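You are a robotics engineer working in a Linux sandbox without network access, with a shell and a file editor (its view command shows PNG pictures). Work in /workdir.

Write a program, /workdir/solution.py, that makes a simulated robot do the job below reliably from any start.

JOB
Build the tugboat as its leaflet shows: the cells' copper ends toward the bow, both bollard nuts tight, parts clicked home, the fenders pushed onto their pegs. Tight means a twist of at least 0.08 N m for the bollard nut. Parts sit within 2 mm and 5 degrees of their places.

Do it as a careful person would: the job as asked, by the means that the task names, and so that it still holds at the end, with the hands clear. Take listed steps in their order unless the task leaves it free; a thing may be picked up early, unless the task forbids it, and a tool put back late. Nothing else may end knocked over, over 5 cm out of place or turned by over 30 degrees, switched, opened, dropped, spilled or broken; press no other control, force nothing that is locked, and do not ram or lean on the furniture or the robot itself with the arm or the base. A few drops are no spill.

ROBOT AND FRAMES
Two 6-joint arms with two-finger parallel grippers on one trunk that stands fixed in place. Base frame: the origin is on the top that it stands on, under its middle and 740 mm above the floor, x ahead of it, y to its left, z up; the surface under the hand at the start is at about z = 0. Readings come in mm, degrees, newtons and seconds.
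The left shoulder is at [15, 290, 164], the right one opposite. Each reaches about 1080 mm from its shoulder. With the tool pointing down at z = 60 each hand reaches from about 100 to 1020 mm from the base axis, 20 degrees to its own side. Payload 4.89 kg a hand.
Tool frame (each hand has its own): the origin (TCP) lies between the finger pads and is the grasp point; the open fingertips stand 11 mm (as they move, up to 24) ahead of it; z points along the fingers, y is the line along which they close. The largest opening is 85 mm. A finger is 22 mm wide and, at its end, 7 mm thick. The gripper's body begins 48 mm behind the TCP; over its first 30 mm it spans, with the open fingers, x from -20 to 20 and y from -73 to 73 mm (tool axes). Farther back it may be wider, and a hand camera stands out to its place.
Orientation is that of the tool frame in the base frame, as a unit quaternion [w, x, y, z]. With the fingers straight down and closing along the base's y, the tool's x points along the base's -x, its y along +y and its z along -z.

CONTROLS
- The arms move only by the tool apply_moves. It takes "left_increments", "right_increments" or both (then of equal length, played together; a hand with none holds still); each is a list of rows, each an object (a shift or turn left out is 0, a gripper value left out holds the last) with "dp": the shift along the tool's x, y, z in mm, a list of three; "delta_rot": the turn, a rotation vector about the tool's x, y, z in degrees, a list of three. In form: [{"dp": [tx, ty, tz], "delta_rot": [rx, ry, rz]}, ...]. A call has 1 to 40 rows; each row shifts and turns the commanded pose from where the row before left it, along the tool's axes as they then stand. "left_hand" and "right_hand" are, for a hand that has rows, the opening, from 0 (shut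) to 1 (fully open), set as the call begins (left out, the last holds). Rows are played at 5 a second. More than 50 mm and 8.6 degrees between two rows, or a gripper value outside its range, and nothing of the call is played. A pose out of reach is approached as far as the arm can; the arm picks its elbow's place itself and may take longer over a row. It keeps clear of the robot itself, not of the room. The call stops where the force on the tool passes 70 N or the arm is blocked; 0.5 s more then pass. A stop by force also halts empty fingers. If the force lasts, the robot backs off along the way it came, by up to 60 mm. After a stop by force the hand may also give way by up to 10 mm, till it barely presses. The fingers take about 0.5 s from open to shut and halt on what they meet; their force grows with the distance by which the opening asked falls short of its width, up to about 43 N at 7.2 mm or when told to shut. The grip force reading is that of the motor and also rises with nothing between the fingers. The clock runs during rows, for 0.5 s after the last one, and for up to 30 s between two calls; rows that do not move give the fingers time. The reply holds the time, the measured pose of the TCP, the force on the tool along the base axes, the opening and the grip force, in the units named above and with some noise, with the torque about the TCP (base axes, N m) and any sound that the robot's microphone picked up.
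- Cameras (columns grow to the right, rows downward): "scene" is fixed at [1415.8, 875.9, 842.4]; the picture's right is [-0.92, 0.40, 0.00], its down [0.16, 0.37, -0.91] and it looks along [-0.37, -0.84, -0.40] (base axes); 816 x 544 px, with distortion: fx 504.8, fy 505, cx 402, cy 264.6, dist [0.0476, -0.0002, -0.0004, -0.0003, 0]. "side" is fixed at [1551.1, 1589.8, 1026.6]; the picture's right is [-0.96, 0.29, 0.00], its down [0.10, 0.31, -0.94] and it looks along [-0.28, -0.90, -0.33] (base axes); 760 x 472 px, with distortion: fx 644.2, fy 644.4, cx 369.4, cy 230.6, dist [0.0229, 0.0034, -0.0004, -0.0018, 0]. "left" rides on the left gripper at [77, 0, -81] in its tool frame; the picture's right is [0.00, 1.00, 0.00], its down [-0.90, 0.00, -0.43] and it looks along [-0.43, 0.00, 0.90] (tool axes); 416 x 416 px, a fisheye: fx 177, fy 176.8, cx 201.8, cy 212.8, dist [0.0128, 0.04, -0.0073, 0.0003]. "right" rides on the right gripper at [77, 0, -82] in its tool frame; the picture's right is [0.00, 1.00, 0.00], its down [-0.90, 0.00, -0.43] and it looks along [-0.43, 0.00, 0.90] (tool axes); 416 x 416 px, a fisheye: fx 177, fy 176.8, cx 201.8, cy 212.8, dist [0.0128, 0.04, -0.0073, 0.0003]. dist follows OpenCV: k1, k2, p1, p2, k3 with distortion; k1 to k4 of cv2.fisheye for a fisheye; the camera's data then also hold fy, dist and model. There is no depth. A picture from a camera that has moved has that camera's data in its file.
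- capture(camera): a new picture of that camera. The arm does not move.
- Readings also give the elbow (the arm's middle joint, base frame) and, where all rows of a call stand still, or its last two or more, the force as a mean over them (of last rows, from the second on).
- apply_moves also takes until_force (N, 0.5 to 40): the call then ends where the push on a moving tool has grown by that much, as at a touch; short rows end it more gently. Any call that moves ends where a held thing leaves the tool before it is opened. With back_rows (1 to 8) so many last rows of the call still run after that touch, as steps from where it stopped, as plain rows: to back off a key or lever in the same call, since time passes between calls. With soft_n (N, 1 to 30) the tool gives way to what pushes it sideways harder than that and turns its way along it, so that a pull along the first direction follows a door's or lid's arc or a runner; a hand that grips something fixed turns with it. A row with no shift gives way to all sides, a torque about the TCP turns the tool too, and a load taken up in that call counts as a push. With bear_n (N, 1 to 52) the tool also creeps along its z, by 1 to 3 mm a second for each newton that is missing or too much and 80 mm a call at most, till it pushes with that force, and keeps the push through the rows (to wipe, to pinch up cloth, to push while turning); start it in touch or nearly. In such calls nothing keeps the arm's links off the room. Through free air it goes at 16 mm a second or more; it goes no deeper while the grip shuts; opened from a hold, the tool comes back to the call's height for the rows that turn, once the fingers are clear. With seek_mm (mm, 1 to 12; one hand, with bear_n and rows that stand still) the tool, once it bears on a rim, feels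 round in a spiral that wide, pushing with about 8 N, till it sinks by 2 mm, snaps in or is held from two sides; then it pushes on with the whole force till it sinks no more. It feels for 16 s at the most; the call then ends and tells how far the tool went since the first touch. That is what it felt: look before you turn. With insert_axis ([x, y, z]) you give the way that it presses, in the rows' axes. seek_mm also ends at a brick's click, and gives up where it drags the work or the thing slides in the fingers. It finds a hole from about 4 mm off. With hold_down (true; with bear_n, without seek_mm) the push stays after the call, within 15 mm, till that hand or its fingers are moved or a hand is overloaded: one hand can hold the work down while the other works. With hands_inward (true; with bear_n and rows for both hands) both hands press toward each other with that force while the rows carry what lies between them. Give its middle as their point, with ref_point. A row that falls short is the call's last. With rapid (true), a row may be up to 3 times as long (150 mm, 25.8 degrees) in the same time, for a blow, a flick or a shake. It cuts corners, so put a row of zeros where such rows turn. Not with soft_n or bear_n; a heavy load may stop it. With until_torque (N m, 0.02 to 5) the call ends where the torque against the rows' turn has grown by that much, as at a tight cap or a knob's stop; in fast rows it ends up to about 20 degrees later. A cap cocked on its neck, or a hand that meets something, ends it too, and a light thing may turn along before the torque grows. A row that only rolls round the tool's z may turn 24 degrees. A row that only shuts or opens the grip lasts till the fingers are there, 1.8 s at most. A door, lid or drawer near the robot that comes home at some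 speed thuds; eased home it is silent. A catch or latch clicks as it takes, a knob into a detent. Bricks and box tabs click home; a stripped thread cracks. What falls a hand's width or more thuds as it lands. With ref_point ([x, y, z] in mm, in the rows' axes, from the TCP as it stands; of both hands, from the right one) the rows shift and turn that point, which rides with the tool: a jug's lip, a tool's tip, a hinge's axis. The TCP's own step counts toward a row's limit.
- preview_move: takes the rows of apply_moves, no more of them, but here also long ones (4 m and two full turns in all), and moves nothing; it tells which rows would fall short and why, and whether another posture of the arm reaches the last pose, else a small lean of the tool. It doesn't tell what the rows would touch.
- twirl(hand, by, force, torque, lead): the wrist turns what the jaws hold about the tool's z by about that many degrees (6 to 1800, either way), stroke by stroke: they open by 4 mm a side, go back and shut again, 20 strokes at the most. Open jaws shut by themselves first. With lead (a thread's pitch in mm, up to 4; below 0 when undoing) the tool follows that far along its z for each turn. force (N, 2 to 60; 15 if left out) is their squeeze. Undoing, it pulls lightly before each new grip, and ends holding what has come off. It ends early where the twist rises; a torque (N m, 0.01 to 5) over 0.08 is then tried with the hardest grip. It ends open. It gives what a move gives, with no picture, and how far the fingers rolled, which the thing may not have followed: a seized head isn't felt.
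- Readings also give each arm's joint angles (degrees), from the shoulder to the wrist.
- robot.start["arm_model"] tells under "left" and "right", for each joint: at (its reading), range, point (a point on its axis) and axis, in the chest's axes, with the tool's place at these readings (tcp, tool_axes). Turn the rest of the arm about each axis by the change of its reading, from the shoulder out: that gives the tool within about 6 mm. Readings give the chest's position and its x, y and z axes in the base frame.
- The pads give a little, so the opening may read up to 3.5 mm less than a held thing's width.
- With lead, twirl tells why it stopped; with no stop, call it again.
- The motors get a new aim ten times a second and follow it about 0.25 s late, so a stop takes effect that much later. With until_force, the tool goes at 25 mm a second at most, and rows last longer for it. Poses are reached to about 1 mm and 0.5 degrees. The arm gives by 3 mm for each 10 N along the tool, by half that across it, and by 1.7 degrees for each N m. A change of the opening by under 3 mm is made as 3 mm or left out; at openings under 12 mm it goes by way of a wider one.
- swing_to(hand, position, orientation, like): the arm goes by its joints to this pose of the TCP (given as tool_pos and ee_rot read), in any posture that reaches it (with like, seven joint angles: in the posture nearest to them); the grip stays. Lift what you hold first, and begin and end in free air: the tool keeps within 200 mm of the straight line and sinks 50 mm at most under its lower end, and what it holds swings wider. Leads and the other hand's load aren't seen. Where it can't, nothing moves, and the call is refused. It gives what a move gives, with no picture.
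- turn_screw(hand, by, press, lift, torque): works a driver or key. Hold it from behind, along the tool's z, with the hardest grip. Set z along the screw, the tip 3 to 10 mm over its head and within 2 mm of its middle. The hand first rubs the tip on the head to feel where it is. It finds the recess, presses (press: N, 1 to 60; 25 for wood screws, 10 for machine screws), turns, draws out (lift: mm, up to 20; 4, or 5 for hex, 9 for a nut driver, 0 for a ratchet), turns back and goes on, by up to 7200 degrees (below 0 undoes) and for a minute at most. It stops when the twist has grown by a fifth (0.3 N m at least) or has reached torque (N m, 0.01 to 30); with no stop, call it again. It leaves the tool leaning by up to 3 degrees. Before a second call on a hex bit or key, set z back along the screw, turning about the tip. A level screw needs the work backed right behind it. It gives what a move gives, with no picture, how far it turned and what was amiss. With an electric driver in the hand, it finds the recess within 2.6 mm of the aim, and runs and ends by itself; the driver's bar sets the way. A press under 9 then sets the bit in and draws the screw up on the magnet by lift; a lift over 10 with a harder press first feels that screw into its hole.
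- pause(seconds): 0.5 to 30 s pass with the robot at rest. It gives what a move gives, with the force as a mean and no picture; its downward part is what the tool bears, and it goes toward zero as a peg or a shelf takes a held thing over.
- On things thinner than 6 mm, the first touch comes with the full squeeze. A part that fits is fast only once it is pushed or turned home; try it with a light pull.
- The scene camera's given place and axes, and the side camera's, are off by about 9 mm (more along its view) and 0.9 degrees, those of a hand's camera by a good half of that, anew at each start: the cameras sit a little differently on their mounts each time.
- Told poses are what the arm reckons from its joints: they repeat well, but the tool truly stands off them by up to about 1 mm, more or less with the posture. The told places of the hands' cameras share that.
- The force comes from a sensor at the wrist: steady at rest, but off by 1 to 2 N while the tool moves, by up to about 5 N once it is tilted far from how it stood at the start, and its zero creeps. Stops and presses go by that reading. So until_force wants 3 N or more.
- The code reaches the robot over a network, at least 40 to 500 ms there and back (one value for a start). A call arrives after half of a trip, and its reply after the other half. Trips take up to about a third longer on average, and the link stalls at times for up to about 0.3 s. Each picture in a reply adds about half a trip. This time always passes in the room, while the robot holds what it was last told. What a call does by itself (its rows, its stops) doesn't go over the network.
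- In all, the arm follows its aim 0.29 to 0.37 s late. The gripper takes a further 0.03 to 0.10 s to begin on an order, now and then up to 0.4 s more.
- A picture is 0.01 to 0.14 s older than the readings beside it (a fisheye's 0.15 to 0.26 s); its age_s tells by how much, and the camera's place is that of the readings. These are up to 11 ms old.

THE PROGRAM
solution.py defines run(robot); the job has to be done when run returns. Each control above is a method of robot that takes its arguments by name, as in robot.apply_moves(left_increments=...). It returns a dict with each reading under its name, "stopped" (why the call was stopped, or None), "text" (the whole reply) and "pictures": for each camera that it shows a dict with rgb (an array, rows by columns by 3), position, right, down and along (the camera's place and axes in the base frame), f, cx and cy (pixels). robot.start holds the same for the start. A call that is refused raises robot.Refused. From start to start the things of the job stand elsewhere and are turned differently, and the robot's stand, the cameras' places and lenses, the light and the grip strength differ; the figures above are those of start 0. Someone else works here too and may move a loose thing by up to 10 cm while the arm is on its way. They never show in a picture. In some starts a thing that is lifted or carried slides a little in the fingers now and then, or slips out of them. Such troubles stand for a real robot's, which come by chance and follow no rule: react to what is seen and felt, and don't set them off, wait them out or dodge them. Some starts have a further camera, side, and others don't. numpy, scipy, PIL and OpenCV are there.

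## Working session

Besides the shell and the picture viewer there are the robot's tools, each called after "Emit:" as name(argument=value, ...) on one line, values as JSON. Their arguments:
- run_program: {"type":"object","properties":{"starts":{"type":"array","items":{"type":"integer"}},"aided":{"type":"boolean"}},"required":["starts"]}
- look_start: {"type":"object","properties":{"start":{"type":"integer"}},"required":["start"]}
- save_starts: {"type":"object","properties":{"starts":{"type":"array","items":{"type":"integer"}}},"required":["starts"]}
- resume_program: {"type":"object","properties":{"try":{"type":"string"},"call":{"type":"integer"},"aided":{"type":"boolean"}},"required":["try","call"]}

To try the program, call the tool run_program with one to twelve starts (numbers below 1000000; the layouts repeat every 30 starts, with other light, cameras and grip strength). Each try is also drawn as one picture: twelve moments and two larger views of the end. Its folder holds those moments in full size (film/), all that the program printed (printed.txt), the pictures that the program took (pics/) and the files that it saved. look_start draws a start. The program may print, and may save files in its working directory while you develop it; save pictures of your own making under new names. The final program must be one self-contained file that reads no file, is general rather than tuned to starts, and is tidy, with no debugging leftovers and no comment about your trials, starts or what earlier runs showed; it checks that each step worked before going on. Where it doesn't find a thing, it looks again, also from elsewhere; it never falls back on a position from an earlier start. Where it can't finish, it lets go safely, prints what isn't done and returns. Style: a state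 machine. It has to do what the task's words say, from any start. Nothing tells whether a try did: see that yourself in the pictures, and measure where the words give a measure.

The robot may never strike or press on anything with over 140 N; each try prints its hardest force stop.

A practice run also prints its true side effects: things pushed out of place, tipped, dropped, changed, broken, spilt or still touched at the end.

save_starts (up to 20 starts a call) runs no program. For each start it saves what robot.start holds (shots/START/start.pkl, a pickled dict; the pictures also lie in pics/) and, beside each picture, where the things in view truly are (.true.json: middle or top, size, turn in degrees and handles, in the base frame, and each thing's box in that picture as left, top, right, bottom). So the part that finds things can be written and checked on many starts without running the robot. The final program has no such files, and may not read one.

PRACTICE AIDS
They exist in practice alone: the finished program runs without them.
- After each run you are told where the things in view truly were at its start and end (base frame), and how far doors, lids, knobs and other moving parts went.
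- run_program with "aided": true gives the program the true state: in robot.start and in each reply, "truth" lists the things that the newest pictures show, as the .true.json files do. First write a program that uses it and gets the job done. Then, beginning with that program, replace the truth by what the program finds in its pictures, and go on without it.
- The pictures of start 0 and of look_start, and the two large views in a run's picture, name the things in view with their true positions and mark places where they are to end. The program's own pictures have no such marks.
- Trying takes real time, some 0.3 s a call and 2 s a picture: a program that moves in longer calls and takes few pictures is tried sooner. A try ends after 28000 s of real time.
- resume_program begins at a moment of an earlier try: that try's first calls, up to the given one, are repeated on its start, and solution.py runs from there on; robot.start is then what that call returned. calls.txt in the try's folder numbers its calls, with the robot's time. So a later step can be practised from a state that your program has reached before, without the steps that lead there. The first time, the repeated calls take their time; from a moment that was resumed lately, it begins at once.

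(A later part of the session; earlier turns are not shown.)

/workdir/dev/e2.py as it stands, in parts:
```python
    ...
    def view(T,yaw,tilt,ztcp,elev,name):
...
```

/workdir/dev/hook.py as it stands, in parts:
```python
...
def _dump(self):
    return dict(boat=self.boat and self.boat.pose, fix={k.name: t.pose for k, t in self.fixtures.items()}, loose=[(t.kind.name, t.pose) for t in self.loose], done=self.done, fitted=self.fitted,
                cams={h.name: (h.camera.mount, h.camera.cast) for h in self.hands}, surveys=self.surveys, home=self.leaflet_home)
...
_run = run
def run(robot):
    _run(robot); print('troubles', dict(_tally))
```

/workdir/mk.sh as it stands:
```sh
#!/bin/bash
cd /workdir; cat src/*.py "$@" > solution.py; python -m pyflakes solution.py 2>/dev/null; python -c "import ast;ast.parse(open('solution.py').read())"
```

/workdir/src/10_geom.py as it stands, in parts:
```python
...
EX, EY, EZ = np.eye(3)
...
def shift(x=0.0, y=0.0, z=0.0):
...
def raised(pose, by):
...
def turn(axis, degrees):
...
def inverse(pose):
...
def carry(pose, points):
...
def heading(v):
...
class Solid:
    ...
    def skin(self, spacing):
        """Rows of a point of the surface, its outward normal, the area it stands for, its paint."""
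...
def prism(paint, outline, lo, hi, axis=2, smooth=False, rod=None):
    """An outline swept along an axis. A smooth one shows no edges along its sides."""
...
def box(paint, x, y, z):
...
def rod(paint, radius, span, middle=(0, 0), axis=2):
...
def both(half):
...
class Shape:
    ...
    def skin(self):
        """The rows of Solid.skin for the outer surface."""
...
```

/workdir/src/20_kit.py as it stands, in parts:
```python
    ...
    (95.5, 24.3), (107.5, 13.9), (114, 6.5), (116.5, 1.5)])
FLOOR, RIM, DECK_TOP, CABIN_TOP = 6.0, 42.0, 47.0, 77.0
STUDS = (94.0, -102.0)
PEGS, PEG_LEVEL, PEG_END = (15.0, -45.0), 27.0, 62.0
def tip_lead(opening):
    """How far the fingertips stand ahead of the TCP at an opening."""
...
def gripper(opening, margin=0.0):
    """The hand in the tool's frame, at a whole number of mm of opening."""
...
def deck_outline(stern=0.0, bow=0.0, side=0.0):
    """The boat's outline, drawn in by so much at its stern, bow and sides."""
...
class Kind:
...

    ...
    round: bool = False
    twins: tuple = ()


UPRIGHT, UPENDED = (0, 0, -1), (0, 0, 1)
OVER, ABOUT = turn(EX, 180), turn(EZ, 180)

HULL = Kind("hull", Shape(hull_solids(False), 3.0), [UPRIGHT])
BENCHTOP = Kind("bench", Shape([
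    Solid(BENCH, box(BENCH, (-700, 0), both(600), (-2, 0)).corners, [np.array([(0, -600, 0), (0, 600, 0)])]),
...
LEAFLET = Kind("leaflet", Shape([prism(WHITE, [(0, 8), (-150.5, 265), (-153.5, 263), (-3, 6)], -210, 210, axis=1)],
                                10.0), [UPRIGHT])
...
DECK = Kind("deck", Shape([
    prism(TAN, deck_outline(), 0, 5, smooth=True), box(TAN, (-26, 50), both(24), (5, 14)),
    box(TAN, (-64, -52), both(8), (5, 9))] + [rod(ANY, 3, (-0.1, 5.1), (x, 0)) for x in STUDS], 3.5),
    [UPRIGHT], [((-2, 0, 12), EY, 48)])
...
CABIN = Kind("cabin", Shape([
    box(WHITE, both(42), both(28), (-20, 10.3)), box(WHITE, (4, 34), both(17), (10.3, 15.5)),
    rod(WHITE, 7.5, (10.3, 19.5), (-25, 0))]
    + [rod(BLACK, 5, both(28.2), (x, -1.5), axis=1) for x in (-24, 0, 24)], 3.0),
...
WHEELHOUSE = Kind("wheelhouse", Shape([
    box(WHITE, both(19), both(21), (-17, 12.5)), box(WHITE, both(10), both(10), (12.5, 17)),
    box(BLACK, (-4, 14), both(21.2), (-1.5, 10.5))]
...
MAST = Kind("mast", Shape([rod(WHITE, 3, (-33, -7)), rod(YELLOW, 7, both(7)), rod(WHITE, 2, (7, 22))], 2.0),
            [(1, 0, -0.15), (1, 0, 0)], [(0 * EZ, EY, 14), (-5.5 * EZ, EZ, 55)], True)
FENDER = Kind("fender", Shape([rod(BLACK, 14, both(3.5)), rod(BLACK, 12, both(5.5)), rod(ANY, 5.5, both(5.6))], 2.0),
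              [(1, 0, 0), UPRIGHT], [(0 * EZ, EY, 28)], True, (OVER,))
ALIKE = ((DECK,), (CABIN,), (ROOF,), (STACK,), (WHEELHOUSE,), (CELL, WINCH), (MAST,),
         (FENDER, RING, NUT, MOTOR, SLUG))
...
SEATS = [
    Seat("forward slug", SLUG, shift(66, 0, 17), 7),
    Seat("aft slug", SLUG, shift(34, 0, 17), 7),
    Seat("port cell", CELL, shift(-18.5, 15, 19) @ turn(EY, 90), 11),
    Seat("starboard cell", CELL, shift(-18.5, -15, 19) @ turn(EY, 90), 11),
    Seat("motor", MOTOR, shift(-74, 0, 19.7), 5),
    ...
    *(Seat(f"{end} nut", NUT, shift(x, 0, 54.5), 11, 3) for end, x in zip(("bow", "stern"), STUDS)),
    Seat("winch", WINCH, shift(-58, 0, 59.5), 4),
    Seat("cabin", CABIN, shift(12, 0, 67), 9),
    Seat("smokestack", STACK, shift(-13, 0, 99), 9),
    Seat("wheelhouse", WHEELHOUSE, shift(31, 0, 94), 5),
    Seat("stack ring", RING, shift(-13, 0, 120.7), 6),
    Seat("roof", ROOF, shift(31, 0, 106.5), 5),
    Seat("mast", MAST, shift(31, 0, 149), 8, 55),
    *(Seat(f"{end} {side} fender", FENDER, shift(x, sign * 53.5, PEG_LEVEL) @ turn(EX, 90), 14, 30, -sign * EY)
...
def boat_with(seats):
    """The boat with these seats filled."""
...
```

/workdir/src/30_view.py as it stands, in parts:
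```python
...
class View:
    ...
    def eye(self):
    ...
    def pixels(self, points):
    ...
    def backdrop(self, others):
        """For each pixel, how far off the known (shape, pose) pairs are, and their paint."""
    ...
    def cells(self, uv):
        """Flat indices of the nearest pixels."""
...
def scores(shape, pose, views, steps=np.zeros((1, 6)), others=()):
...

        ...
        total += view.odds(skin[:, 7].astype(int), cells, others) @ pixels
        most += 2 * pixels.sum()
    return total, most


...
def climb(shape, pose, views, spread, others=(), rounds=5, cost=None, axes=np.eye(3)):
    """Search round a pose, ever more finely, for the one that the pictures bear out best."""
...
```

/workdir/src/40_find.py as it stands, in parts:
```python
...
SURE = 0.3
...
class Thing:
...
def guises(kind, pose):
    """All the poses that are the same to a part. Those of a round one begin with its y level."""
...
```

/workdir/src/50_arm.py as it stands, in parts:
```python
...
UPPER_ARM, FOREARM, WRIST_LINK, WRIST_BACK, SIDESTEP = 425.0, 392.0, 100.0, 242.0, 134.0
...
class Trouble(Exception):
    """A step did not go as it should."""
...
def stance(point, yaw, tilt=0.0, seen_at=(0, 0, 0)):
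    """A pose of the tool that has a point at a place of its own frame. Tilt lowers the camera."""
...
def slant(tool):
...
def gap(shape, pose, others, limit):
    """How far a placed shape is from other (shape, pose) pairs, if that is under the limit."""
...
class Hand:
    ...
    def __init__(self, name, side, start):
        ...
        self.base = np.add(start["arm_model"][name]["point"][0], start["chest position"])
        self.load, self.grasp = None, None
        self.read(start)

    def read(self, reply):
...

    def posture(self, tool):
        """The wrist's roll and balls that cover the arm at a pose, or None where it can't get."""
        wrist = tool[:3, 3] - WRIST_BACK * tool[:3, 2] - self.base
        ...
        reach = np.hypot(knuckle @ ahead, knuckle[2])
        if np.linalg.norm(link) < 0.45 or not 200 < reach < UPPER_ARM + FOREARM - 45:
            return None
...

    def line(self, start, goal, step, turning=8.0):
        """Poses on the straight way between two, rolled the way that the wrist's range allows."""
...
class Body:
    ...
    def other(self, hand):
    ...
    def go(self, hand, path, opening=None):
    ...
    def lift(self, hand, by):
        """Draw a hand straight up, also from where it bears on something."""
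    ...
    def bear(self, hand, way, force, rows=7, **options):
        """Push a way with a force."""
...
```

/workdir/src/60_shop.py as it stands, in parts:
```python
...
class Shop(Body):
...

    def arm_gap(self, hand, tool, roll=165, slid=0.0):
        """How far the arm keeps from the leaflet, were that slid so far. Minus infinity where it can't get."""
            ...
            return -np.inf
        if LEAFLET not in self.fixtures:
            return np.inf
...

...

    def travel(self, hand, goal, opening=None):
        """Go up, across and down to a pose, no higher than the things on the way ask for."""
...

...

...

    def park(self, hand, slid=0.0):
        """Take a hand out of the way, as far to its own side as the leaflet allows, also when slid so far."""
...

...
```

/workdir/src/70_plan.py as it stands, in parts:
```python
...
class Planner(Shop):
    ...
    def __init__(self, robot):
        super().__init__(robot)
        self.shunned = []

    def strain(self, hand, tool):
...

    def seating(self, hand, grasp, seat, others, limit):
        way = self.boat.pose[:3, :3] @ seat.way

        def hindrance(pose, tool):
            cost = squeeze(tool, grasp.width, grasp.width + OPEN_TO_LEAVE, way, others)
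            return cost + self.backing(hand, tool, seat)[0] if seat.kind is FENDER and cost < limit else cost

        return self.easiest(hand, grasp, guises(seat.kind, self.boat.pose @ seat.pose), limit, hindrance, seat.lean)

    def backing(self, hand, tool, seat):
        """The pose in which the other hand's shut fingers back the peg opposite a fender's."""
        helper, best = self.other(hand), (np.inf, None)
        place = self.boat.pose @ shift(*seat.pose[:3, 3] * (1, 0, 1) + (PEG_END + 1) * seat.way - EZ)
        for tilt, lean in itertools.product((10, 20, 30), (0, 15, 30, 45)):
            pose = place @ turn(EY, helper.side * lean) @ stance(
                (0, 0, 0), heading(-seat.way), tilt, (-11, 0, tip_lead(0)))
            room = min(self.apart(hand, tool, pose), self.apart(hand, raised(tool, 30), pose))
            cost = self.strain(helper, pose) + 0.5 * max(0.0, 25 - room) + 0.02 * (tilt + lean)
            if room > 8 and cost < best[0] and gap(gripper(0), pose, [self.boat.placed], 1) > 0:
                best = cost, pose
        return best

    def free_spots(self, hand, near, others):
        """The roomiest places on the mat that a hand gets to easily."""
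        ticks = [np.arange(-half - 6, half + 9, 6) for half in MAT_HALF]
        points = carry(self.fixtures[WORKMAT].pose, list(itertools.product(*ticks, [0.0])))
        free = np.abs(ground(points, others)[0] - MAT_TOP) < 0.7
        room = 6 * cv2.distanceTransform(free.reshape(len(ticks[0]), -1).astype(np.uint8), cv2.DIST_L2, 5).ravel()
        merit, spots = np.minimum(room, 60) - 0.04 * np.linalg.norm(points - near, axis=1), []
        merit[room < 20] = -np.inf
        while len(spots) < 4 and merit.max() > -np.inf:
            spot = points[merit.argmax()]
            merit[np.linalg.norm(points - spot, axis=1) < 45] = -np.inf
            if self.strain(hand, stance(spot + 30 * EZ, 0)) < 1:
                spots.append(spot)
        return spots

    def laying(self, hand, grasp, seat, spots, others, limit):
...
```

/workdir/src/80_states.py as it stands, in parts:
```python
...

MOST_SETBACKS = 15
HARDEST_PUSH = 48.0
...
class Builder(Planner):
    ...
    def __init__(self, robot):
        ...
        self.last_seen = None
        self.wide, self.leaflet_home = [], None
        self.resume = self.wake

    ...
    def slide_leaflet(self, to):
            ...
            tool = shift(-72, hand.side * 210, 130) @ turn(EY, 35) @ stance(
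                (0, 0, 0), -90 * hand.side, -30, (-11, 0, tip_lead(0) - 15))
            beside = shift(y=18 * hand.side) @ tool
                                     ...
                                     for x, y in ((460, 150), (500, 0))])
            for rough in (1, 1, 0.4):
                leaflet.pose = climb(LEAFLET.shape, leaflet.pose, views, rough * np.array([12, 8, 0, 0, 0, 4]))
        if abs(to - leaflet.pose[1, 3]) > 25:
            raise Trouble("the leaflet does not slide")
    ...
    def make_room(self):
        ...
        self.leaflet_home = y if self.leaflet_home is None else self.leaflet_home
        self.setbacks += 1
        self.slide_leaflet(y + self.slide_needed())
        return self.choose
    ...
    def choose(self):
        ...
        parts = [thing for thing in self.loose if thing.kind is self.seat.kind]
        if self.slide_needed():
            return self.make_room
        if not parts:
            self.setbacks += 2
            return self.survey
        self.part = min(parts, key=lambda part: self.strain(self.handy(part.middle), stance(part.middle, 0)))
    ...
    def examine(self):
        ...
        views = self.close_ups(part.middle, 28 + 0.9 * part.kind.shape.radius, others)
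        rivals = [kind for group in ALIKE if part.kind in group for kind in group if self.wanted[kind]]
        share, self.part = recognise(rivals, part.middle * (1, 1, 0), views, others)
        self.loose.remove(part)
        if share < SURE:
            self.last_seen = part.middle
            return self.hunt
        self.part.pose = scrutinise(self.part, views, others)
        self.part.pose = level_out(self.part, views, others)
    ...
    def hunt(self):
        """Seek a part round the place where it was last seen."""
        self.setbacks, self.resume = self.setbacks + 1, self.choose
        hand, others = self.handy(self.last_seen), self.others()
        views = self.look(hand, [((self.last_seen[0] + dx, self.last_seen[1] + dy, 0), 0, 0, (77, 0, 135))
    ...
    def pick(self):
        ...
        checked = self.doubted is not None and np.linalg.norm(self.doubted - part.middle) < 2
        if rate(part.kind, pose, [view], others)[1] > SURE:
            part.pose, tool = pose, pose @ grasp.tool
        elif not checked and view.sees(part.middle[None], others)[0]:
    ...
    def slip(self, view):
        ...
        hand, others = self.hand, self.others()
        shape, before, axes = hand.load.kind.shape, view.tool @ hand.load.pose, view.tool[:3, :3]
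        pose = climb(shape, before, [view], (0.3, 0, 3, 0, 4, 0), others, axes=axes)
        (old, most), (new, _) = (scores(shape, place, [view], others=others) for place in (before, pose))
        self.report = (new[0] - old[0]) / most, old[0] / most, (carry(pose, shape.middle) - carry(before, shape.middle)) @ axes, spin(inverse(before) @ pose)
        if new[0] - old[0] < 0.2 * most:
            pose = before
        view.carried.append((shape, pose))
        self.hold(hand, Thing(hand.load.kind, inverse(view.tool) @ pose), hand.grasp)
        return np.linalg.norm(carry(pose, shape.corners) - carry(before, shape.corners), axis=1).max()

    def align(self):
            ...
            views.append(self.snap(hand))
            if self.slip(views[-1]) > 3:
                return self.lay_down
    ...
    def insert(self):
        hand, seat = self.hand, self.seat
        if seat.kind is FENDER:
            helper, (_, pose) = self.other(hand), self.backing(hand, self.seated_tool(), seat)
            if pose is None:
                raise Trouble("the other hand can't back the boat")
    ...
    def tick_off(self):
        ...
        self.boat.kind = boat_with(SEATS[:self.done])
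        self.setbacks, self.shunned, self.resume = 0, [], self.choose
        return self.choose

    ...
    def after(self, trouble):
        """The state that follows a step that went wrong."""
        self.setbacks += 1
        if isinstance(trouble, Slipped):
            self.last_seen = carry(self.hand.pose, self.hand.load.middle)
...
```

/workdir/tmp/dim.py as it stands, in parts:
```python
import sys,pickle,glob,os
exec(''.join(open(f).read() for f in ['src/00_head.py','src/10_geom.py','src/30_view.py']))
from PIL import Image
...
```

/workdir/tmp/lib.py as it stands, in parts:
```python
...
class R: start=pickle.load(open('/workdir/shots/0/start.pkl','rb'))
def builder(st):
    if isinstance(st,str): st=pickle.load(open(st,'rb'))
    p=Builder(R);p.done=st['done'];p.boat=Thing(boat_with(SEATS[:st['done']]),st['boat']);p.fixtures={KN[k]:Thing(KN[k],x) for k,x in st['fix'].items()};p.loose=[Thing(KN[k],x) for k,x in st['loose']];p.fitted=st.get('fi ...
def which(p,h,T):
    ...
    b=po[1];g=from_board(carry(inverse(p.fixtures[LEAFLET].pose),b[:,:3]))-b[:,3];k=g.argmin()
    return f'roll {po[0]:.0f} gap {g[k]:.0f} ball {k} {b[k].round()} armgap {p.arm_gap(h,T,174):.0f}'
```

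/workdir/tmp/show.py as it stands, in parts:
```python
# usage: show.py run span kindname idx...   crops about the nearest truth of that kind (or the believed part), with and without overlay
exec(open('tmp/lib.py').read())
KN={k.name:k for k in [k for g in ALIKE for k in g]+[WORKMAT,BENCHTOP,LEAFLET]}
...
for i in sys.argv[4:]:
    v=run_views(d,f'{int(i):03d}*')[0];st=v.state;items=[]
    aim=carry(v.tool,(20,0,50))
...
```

```bash
cd /workdir && export OMP_NUM_THREADS=1 OPENBLAS_NUM_THREADS=1; cat > tmp/ed.py <<'E'
def ed(f,*pairs):
    f='/workdir/'+f;s=open(f).read()
    for a,b in zip(pairs[::2],pairs[1::2]):
        assert s.count(a)==1,(f,s.count(a),a)
        s=s.replace(a,b)
    open(f,'w').write(s)
def between(f,a,b,new):
    f='/workdir/'+f;s=open(f).read();assert s.count(a)==1,(a,s.count(a));i=s.index(a);j=s.index(b,i+1) if b else len(s)
    open(f,'w').write(s[:i]+new+s[j:])
E
python - <<'E'
exec(open('tmp/ed.py').read())
ed('src/20_kit.py',
 "FLOOR, RIM, DECK_TOP, CABIN_TOP = 6.0, 42.0, 47.0, 77.0","FLOOR, RIM, DECK_TOP = 6.0, 42.0, 46.0",
 "prism(TAN, deck_outline(), 0, 5, smooth=True), box(TAN, (-26, 50), both(24), (5, 14)),\n    box(TAN, (-64, -52), both(8), (5, 9))] + [rod(ANY, 3, (-0.1, 5.1), (x, 0))",
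 "prism(TAN, deck_outline(), 0, 4, smooth=True), box(TAN, (-26, 50), both(24), (4, 14)),\n    box(TAN, (-64, -52), both(8), (4, 8))] + [rod(ANY, 3, (-0.1, 4.1), (x, 0))",
 "box(WHITE, both(42), both(28), (-20, 10.3)), box(WHITE, (4, 34), both(17), (10.3, 15.5)),\n    rod(WHITE, 7.5, (10.3, 19.5), (-25, 0))]",
 "box(WHITE, both(42), both(28), (-20, 10)), box(WHITE, (4, 34), both(17), (10, 15)),\n    rod(WHITE, 7.5, (10, 20), (-25, 0))]",
 "box(WHITE, both(19), both(21), (-17, 12.5)), box(WHITE, both(10), both(10), (12.5, 17)),","box(WHITE, both(19), both(21), (-17, 13)), box(WHITE, both(10), both(10), (13, 17)),",
 "shift(-58, 0, 59.5), 4)","shift(-58, 0, 58.5), 4)","shift(12, 0, 67), 9)","shift(12, 0, 66), 10)",
 "shift(-13, 0, 99), 9)","shift(-13, 0, 98), 10)","shift(31, 0, 94), 5)","shift(31, 0, 93), 5)",
 "shift(-13, 0, 120.7), 6)","shift(-13, 0, 119.7), 6)","shift(31, 0, 106.5), 5)","shift(31, 0, 106), 4)","shift(31, 0, 149), 8, 55)","shift(31, 0, 148.5), 8, 55)",
 '''    twins: tuple = ()

''','''    twins: tuple = ()

    @property
    def sure(self):
        """The least share of the best possible rating that shows such a part. Bare steel shows poorly."""
        return 0.18 if STEEL in self.shape.paints else 0.33

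''')
ed('src/30_view.py',
'''        most += 2 * pixels.sum()
''','''        most += 2 * pixels[view.backdrop(others)[1][view.cells(uv)] != skin[:, 7]].sum()
''')
ed('src/50_arm.py',
'''    def posture(self, tool):
        """The wrist's roll and balls that cover the arm at a pose, or None where it can't get."""''',
'''    def posture(self, tool, spare=8.0):
        """The wrist's roll and balls that cover the arm at a pose, or None where it has no reach to spare."""''',
"UPPER_ARM + FOREARM - 45:","UPPER_ARM + FOREARM - spare:",
"        self.load, self.grasp = None, None\n","        self.load = self.grasp = self.seen = None\n")
between('src/60_shop.py','    def arm_gap(','        if LEAFLET not in','''    def arm_gap(self, hand, tool, caution=1.0, slid=0.0):
        """How far the arm keeps from the leaflet, were that slid so far. Minus infinity where it can't get."""
        posture = hand.posture(tool, 10 + 35 * caution)
        if posture is None or abs(posture[0]) > 175 - 10 * caution:
            return -np.inf
''')
between('src/60_shop.py','    def travel(','    def park(','''    def free_way(self, hand, start, goal, opening):
        """The corners of a way up, across and down to a pose, no higher than it has to be, or None."""
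        shapes = [(gripper(round(opening)), np.eye(4))] + ([hand.load.placed] if hand.load else [])
        floor, others = CRUISE * (np.linalg.norm((goal - start)[:2, 3]) > 70), self.others()
        allowed = min(5.0, *(self.arm_gap(hand, tool, 0) - 3 for tool in (start, goal)))

        def clear(tool):
            return (self.arm_gap(hand, tool, 0.1) > allowed and self.apart(hand, tool, self.other(hand).pose) > 8
                    and all(carry(tool @ place, shape.corners)[:, 2].min() > floor
                            and gap(shape, tool @ place, others, 14) > 12 for shape, place in shapes))

        for level in min(start[2, 3], goal[2, 3]) + np.arange(0, 450, 15):
            up, over = (raised(pose, max(level - pose[2, 3], 0)) for pose in (start, goal))
            if clear(up) and clear(over) and all(map(clear, hand.line(up, over, 30))):
                return [up, over, goal]
        return None

    def travel(self, hand, goal, opening=None):
        """Go to a pose by a free way, if need be by way of the hand's own side of the bench."""
        wide = hand.opening if opening is None else opening
        ways = [self.free_way(hand, hand.pose, goal, wide)]
        if None in ways:
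            via = stance((470, hand.side * 220, 300), 0)
            ways = [self.free_way(hand, hand.pose, via, wide), self.free_way(hand, via, goal, wide)]
        if None in ways:
            raise Trouble(f"no free way for the {hand.name} hand")
        step = 30 if hand.load else 45
        for up, over, end in ways:
            if up[2, 3] > hand.pose[2, 3] + 1:
                self.go(hand, hand.line(hand.pose, up, step))
            down = [over] + hand.line(over, end, step) if over[2, 3] > end[2, 3] + 1 else []
            self.go(hand, hand.line(hand.pose, over, step) + down, opening)

''')
ed('src/80_states.py',
"MOST_SETBACKS = 15","MOST_SETBACKS = 16",
"        self.wide, self.leaflet_home = [], None\n","        self.wide, self.leaflet_home, self.hindered = [], None, False\n",
"-90 * hand.side, -30, (-11, 0, tip_lead(0) - 15))","-90 * hand.side, -10, (-11, 0, tip_lead(0) - 18))",
'''            for rough in (1, 1, 0.4):
                leaflet.pose = climb(LEAFLET.shape, leaflet.pose, views, rough * np.array([12, 8, 0, 0, 0, 4]))
''','''            for rough in (1, 1, 0.4):
                leaflet.pose = climb(LEAFLET.shape, leaflet.pose, views, rough * np.array([15, 45, 0, 0, 0, 4]))
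''',
'''        self.setbacks += 1
        self.slide_leaflet(''','''        self.setbacks, self.hindered = self.setbacks + 1, False
        self.slide_leaflet(''',
'''        if self.slide_needed():
            return self.make_room
        if not parts:
            self.setbacks += 2
''','''        if self.hindered and self.slide_needed():
            return self.make_room
        if not parts:
            self.setbacks, self.hindered = self.setbacks + 2, True
''',
'''        rivals = [kind for group in ALIKE if part.kind in group for kind in group if self.wanted[kind]]
''','''        open_to = self.wanted - Counter(FENDER for thing in self.loose if thing.kind is FENDER and thing is not part)
        rivals = [kind for group in ALIKE if part.kind in group for kind in group if open_to[kind] or kind is part.kind]
''',
"        if share < SURE:\n            self.last_seen","        if share < self.part.kind.sure:\n            self.last_seen",
"others)[1] > SURE:\n            part.pose, tool","others)[1] > part.kind.sure:\n            part.pose, tool",
'''        self.loose.remove(part)
        self.lift(hand, 25)
''','''        self.loose.remove(part)
        hand.seen = inverse(hand.pose) @ climb(shape, hand.pose @ hand.load.pose, [self.snap(hand)],
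                                               (0.7, 0.7, 0.7, 0, 0, 0), others, 3)
        self.lift(hand, 25)
''',
'''        shape, before, axes = hand.load.kind.shape, view.tool @ hand.load.pose, view.tool[:3, :3]
''','''        shape, before, axes = hand.load.kind.shape, view.tool @ hand.seen, view.tool[:3, :3]
''',
'''        if new[0] - old[0] < 0.2 * most:
            pose = before
        view.carried.append((shape, pose))
        self.hold(hand, Thing(hand.load.kind, inverse(view.tool) @ pose), hand.grasp)
''','''        if new[0] - old[0] < 0.25 * most:
            pose = before
        view.carried.append((shape, pose))
        hand.seen = inverse(view.tool) @ pose
        self.hold(hand, Thing(hand.load.kind, hand.seen @ inverse(before) @ view.tool @ hand.load.pose), hand.grasp)
''',
"if self.slip(views[-1]) > 3:","if self.slip(views[-1]) > 4:",
'''        if seat.kind is FENDER:
            self.bear(hand, self.way, HARDEST_PUSH)
''','''        if not self.sounds and seat.kind is not MAST:
            self.bear(hand, self.way, HARDEST_PUSH)
''',
"        self.setbacks, self.shunned, self.resume = 0, [], self.choose\n","        self.setbacks, self.shunned, self.hindered, self.resume = 0, [], False, self.choose\n",
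'''        """The state that follows a step that went wrong."""
        self.setbacks += 1
''','''        """The state that follows a step that went wrong."""
        self.setbacks, self.hindered = self.setbacks + 1, not isinstance(trouble, (Slipped, Strayed))
''',
"        self.setbacks, self.resume = self.setbacks + 1, self.choose\n        hand, others = self.handy(self.last_seen)","        self.setbacks, self.resume = self.setbacks + 1, self.choose\n        hand, others = self.handy(self.last_seen)")
E
grep -n "arm_gap(" src/*.py | cut -c1-170; cat > dev/e7.py <<'E'

_S = int(os.getcwd().split('start')[-1])
_PLAN = eval(open('/workdir/dev/plan.txt').read())
_order = _PLAN.get(_S, _PLAN.get('*'))
if _order:
    _all = list(SEATS); SEATS[:] = [_all[i] for i in _order] + [s for i, s in enumerate(_all) if i not in _order]
    _ch = Builder.choose
    def choose(self): return None if self.done == len(_order) else _ch(self)
    Builder.choose = choose
E
python - <<'E'
exec(open('/workdir/tmp/ed.py').read())
ed('dev/hook.py',"    _run(robot); print('troubles', dict(_tally))","    _run(robot); import resource; print('troubles', dict(_tally), 'MB', resource.getrusage(resource.RUSAGE_SELF).ru_maxrss // 1024)",
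"done=self.done, fitted","done=self.done, order=[s.name for s in SEATS], fitted")
ed('tmp/lib.py',"    p=Builder(R);p.done","    reorder(st);p=Builder(R);p.done","def builder(st):","def reorder(st):\n    if 'order' in st: SEATS.sort(key=lambda s:st['order'].index(s.name))\ndef builder(st):")
ed('tmp/show.py',"st=v.state;items=[]","st=v.state;items=[];reorder(st)")
E
```

```text
src/60_shop.py:29:    def arm_gap(self, hand, tool, caution=1.0, slid=0.0):
src/60_shop.py:55:        allowed = min(5.0, *(self.arm_gap(hand, tool, 0) - 3 for tool in (start, goal)))
src/60_shop.py:58:            return (self.arm_gap(hand, tool, 0.1) > allowed and self.apart(hand, tool, self.other(hand).pose) > 8
src/60_shop.py:88:        home = max(homes, key=lambda home: min(self.arm_gap(hand, home), self.arm_gap(hand, home, slid=slid), 25))
src/60_shop.py:99:            if self.arm_gap(hand, leant) > 8 and gap(gripper(WIDEST), leant, self.others(), 14) > 12 and (
src/70_plan.py:86:        room = self.arm_gap(hand, tool)
src/80_states.py:170:            room = max(self.arm_gap(hand, stance(place + 20 * EZ, 0, tilt), slid=by) for tilt in (0, -25))
```

```bash
cd /workdir && export OMP_NUM_THREADS=1 OPENBLAS_NUM_THREADS=1; cat > dev/plan.txt <<'E'
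{5: [5,9,11,13,14,10,12,15,16], 13: [5,15,16,17,18,8], 26: [5,9,11,13,14,15,17], 17: [5,9,11,13,14,8,10,12], 0: [4,0,1,5,15,17], 6: [4,2,5,8,9,15,17], 21: [0,1,4,5,9,11,13,14], 15: [5,9,11,13,14,8,10,12]}
E
cat > tmp/t5.py <<'E'
exec(open('tmp/lib.py').read())
for f in sys.argv[1:]:
    p=builder(sorted(glob.glob(f'runs/{f}/c*.st'))[0])
    for i in (12,13,14,15,16,17,18):
        p.done=i;p.boat.kind=boat_with(SEATS[:i]);s=SEATS[i];part=[t for t in p.loose if t.kind is s.kind][0];t0=time.time()
        h,g,pose=p.choose_grasp(part,s);T=pose@g.tool;p.loose.remove(part);c,sp=p.seating(h,g,s,p.others(),200)
        h.load=Thing(s.kind,inverse(g.tool));h.pose=raised(T,25);o=p.other(h);o.pose=stance((480,o.side*500,300),0);h.opening=g.width;info=''
        if sp is not None:
            S=sp@g.tool;w=p.boat.pose[:3,:3]@s.way;A=shift(*-w*(s.entry+8))@S;info=f'seat slant {slant(S):.0f} yaw {heading(-S[:2,0]):.0f} way {p.free_way(h,h.pose,raised(A,45),g.width) is not None} {p.free_way(h,raised(A,45),A,g.width) is not None}'
            if s.kind is FENDER:
                b=p.backing(h,S,s)[1];h.pose=A;info+=f' back slant {slant(b):.0f} way {p.free_way(o,o.pose,shift(*8*w)@b,0) is not None} apart {p.apart(h,S,b):.0f}'
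        h.load=None
        print(f,s.name,h.name,f'slant {slant(T):.0f} in part {g.tool[:3,3].round(1)} cost {c:.1f}',info,f'{time.time()-t0:.1f}s')
E
python tmp/t5.py 014_start26 014_start6
```

```text
014_start26 stack ring left slant 0 in part [-0.   0.  21.5] cost 0.3 seat slant 0 yaw 68 way True True 0.4s
014_start26 roof left slant 0 in part [ 0.   0.  24.3] cost 0.5 seat slant 0 yaw -90 way True True 0.3s
014_start26 mast left slant 36 in part [-21.3   0.    7.5] cost 6.8 seat slant 52 yaw 83 way True True 0.5s
014_start26 forward starboard fender right slant 7 in part [19.8  0.  -9.7] cost 8.1 seat slant 17 yaw -178 way True True back slant 10 way True apart 40 40.4s
014_start26 aft starboard fender right slant 7 in part [-19.8   0.   -9.7] cost 5.7 seat slant 17 yaw 178 way True True back slant 10 way True apart 22 28.4s
014_start26 forward port fender right slant 7 in part [19.8  0.   9.7] cost 1.8 seat slant 17 yaw 178 way True True back slant 20 way True apart 32 20.8s
014_start26 aft port fender right slant 4 in part [19.8  0.   9.7] cost 1.3 seat slant 8 yaw -180 way True True back slant 20 way True apart 26 11.8s
014_start6 stack ring left slant 0 in part [-0.   0.  21.5] cost 0.5 seat slant 0 yaw -86 way True True 2.7s
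014_start6 roof left slant 1 in part [-0.   0.  24.3] cost 0.7 seat slant 0 yaw 90 way True True 0.4s
014_start6 mast left slant 0 in part [-15.7   7.   -5.5] cost inf  4.0s
014_start6 forward starboard fender right slant 1 in part [19.4  0.  -0. ] cost inf  37.2s
014_start6 aft starboard fender right slant 2 in part [19.4  0.   0. ] cost inf  44.1s
014_start6 forward port fender right slant 8 in part [-19.8   0.   -9.7] cost 2.8 seat slant 17 yaw 178 way True True back slant 20 way True apart 32 12.6s
014_start6 aft port fender right slant 8 in part [-19.8   0.   -9.7] cost 1.5 seat slant 7 yaw -180 way True True back slant 20 way True apart 26 11.3s
```

```bash
cd /workdir && export OMP_NUM_THREADS=1 OPENBLAS_NUM_THREADS=1; cat > tmp/t6.py <<'E'
exec(open('tmp/lib.py').read())
p=builder(sorted(glob.glob(f'runs/014_start6/c*.st'))[0]);i=15;p.done=i;p.boat.kind=boat_with(SEATS[:i]);s=SEATS[i]
c=(p.boat.pose@s.pose)[:3,3];print(c)
for h in p.hands:
  for yaw in (0,180):
    for tilt in (-15,0,15):
        T=stance(c,yaw,tilt,(0,0,20));print(h.name,yaw,tilt,which(p,h,T),squeeze(T,28,34,p.boat.pose[:3,:3]@s.way,p.others()),p.backing(h,T,s)[0])
h=p.right;helper=p.left;T=stance(c,180,15,(0,0,20))
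place = p.boat.pose @ shift(*s.pose[:3, 3] * (1, 0, 1) + (PEG_END + 1) * s.way - EZ)
for tilt, lean in itertools.product((10, 20, 30), (0, 15, 30, 45)):
    pose = place @ turn(EY, helper.side * lean) @ stance((0, 0, 0), heading(-s.way), tilt, (-11, 0, tip_lead(0)))
    print(tilt,lean,which(p,helper,pose),round(p.apart(h,T,pose)),round(gap(gripper(0), pose, [p.boat.placed], 1),1))
E
python tmp/t6.py
```

```text
[511.74 -94.08  36.12]
left 0 -15 roll 33 gap 95 ball 13 [115. 216. 356.  63.] armgap -inf inf inf
left 0 0 roll 37 gap 117 ball 13 [ 90. 223. 369.  63.] armgap -inf inf inf
left 0 15 roll 40 gap 100 ball 46 [408. -94. 135.  28.] armgap -inf inf inf
left 180 -15 roll -140 gap 111 ball 38 [361. -40. 269.  48.] armgap -inf inf inf
left 180 0 roll -143 gap 117 ball 13 [ 90. 223. 369.  63.] armgap -inf inf inf
left 180 15 roll -147 gap 95 ball 13 [115. 216. 356.  63.] armgap -inf inf inf
right 0 -15 roll -19 gap 56 ball 10 [  86. -264.  321.   63.] armgap -inf inf inf
right 0 0 roll -22 gap 75 ball 9 [  58. -272.  304.   63.] armgap -inf inf inf
right 0 15 roll -24 gap 88 ball 9 [  46. -275.  306.   63.] armgap -inf inf inf
right 180 -15 roll 156 gap 88 ball 9 [  46. -275.  306.   63.] armgap -inf inf inf
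right 180 0 roll 158 gap 75 ball 9 [  58. -272.  304.   63.] armgap -inf inf inf
right 180 15 roll 161 gap 56 ball 10 [  86. -264.  321.   63.] armgap -inf inf inf
10 0 roll 48 gap 2 ball 46 [289. -95. 144.  28.] armgap -inf 44 0.9
10 15 roll 45 gap 2 ball 46 [289. -66. 141.  28.] armgap -inf 53 0.9
10 30 roll 45 gap -2 ball 46 [289. -40. 130.  28.] armgap -inf 62 0.9
10 45 roll 46 gap -16 ball 38 [262. 121. 160.  48.] armgap -inf 63 0.9
20 0 roll 50 gap -23 ball 46 [271. -95. 124.  28.] armgap -inf 66 0.8
20 15 roll 49 gap -24 ball 38 [222.  27. 232.  48.] armgap -inf 67 0.8
20 30 roll 50 gap -40 ball 38 [224.  74. 191.  48.] armgap -inf 67 0.8
20 45 roll 53 gap -38 ball 38 [229. 111. 138.  48.] armgap -inf 68 0.8
30 0 roll 52 gap -47 ball 39 [193.  -9. 226.  47.] armgap -inf 71 0.8
30 15 roll 52 gap -40 ball 37 [220.  48. 202.  48.] armgap -inf 71 0.8
30 30 roll 54 gap -47 ball 40 [216.  56. 184.  47.] armgap -inf 72 0.9
30 45 roll 58 gap -37 ball 41 [239.  77. 171.  47.] armgap -inf 72 0.8
```

```bash
cd /workdir && export OMP_NUM_THREADS=1 OPENBLAS_NUM_THREADS=1; python - <<'E'
exec(open('tmp/ed.py').read())
ed('tmp/lib.py',"p.arm_gap(h,T,174)","p.arm_gap(h,T,0.1)")
between('src/70_plan.py','    def seating(','    def free_spots(','''    def seating(self, hand, grasp, seat, others, limit):
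        way = self.boat.pose[:3, :3] @ seat.way

        def hindrance(pose, tool):
            cost = squeeze(tool, grasp.width, grasp.width + OPEN_TO_LEAVE, way, others)
            return cost + self.backing(hand, tool, seat)[0] if seat.kind is FENDER and cost < limit else cost

        return self.easiest(hand, grasp, guises(seat.kind, self.boat.pose @ seat.pose), limit, hindrance, seat.lean)

    def backings(self, helper, seat):
        """The poses in which a hand's shut fingers back the peg opposite a fender's, with their costs."""
        key = helper, seat, self.boat.pose.tobytes(), self.fixtures[LEAFLET].pose.tobytes()
        if key not in self.known_backings:
            peg = self.boat.pose @ shift(*seat.pose[:3, 3] * (1, 0, 1) + (PEG_END + 1) * seat.way - EZ)
            tips = gripper(0).corners[gripper(0).corners[:, 2] > tip_lead(0) - 11]
            found = self.known_backings[key] = []
            for tilt, lean, roll in itertools.product((5, 15, 25), (-20, 0, 20, 40), (0, 90, 180, 270)):
                tool = turn(EY, helper.side * lean) @ stance((0, 0, 0), heading(-seat.way), tilt) @ turn(EZ, roll)
                out = carry(tool, tips) @ seat.way
                pose = peg @ tool @ shift(*-tips[out < out.min() + 0.3].mean(0))
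                cost = self.strain(helper, pose) + 0.02 * (tilt + abs(lean))
                if cost < np.inf and gap(gripper(0), pose, self.others(*self.loose), 1) > 0:
                    found.append((cost + float(lack(gap(gripper(0), raised(pose, 25), self.others(), 3))), pose))
            found.sort(key=lambda backing: backing[0])
        return self.known_backings[key]

    def backing(self, hand, tool, seat):
        """The best pose for the other hand to back the boat in while a fender is pushed on, with its cost."""
        best = np.inf, None
        for cost, pose in self.backings(self.other(hand), seat):
            if cost < best[0]:
                room = min(self.apart(hand, tool, pose), self.apart(hand, raised(tool, 30), pose))
                cost += 0.5 * max(0.0, 25 - room)
                best = (cost, pose) if room > 8 and cost < best[0] else best
        return best

''')
ed('src/70_plan.py',"        self.shunned = []\n","        self.shunned, self.known_backings = [], {}\n")
E
python tmp/t5.py 014_start26 014_start6 012_start0
```

```text
014_start26 stack ring left slant 0 in part [-0.   0.  21.5] cost 0.3 seat slant 0 yaw 68 way True True 0.4s
014_start26 roof left slant 0 in part [ 0.   0.  24.3] cost 0.5 seat slant 0 yaw -90 way True True 0.3s
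014_start26 mast left slant 36 in part [-21.3   0.    7.5] cost 6.8 seat slant 52 yaw 83 way True True 0.5s
014_start26 forward starboard fender right slant 7 in part [19.8  0.  -9.7] cost 1.1 seat slant 7 yaw -180 way True True back slant 21 way True apart 38 18.3s
014_start26 aft starboard fender right slant 7 in part [19.8  0.  -9.7] cost 1.3 seat slant 7 yaw -180 way True True back slant 21 way True apart 38 12.5s
014_start26 forward port fender right slant 7 in part [19.8  0.   9.7] cost 1.9 seat slant 17 yaw 178 way True True back slant 21 way True apart 28 18.7s
014_start26 aft port fender right slant 4 in part [19.8  0.   9.7] cost 1.4 seat slant 8 yaw -180 way True True back slant 25 way True apart 37 12.0s
014_start6 stack ring left slant 0 in part [-0.   0.  21.5] cost 0.5 seat slant 0 yaw -86 way True True 2.6s
014_start6 roof left slant 1 in part [-0.   0.  24.3] cost 0.7 seat slant 0 yaw 90 way True True 0.3s
014_start6 mast left slant 0 in part [-15.7   7.   -5.5] cost inf  3.9s
014_start6 forward starboard fender right slant 7 in part [-19.8   0.   -9.7] cost 1.6 seat slant 8 yaw -180 way True True back slant 25 way True apart 30 11.6s
014_start6 aft starboard fender right slant 9 in part [19.8  0.  -9.7] cost 3.2 seat slant 17 yaw 2 way True True back slant 21 way True apart 24 27.7s
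014_start6 forward port fender right slant 8 in part [-19.8   0.   -9.7] cost 2.9 seat slant 17 yaw 178 way True True back slant 21 way True apart 28 13.8s
014_start6 aft port fender right slant 8 in part [-19.8   0.   -9.7] cost 1.6 seat slant 7 yaw -180 way True True back slant 25 way True apart 37 13.0s
012_start0 stack ring left slant 0 in part [-0.   0.  21.5] cost 0.5 seat slant 0 yaw -35 way True True 0.6s
012_start0 roof left slant 0 in part [-0.   0.  24.3] cost 0.7 seat slant 0 yaw -90 way True True 0.4s
012_start0 mast left slant 37 in part [21.3  0.   7.5] cost 7.0 seat slant 52 yaw 85 way True True 0.3s
012_start0 forward starboard fender left slant 6 in part [19.8  0.  -9.7] cost 1.3 seat slant 7 yaw 180 way True True back slant 21 way True apart 38 16.1s
012_start0 aft starboard fender right slant 6 in part [19.8  0.  -9.7] cost 3.1 seat slant 17 yaw 178 way True True back slant 15 way True apart 41 14.6s
012_start0 forward port fender left slant 8 in part [19.8  0.   9.7] cost 1.9 seat slant 17 yaw 2 way True True back slant 5 way True apart 26 17.7s
012_start0 aft port fender right slant 2 in part [20.9  0.  -7. ] cost 4.1 seat slant 0 yaw -0 way True True back slant 25 way True apart 35 22.2s
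```

```bash
cd /workdir
./mk.sh dev/hook.py dev/e7.py
```

```text
(no output)
```

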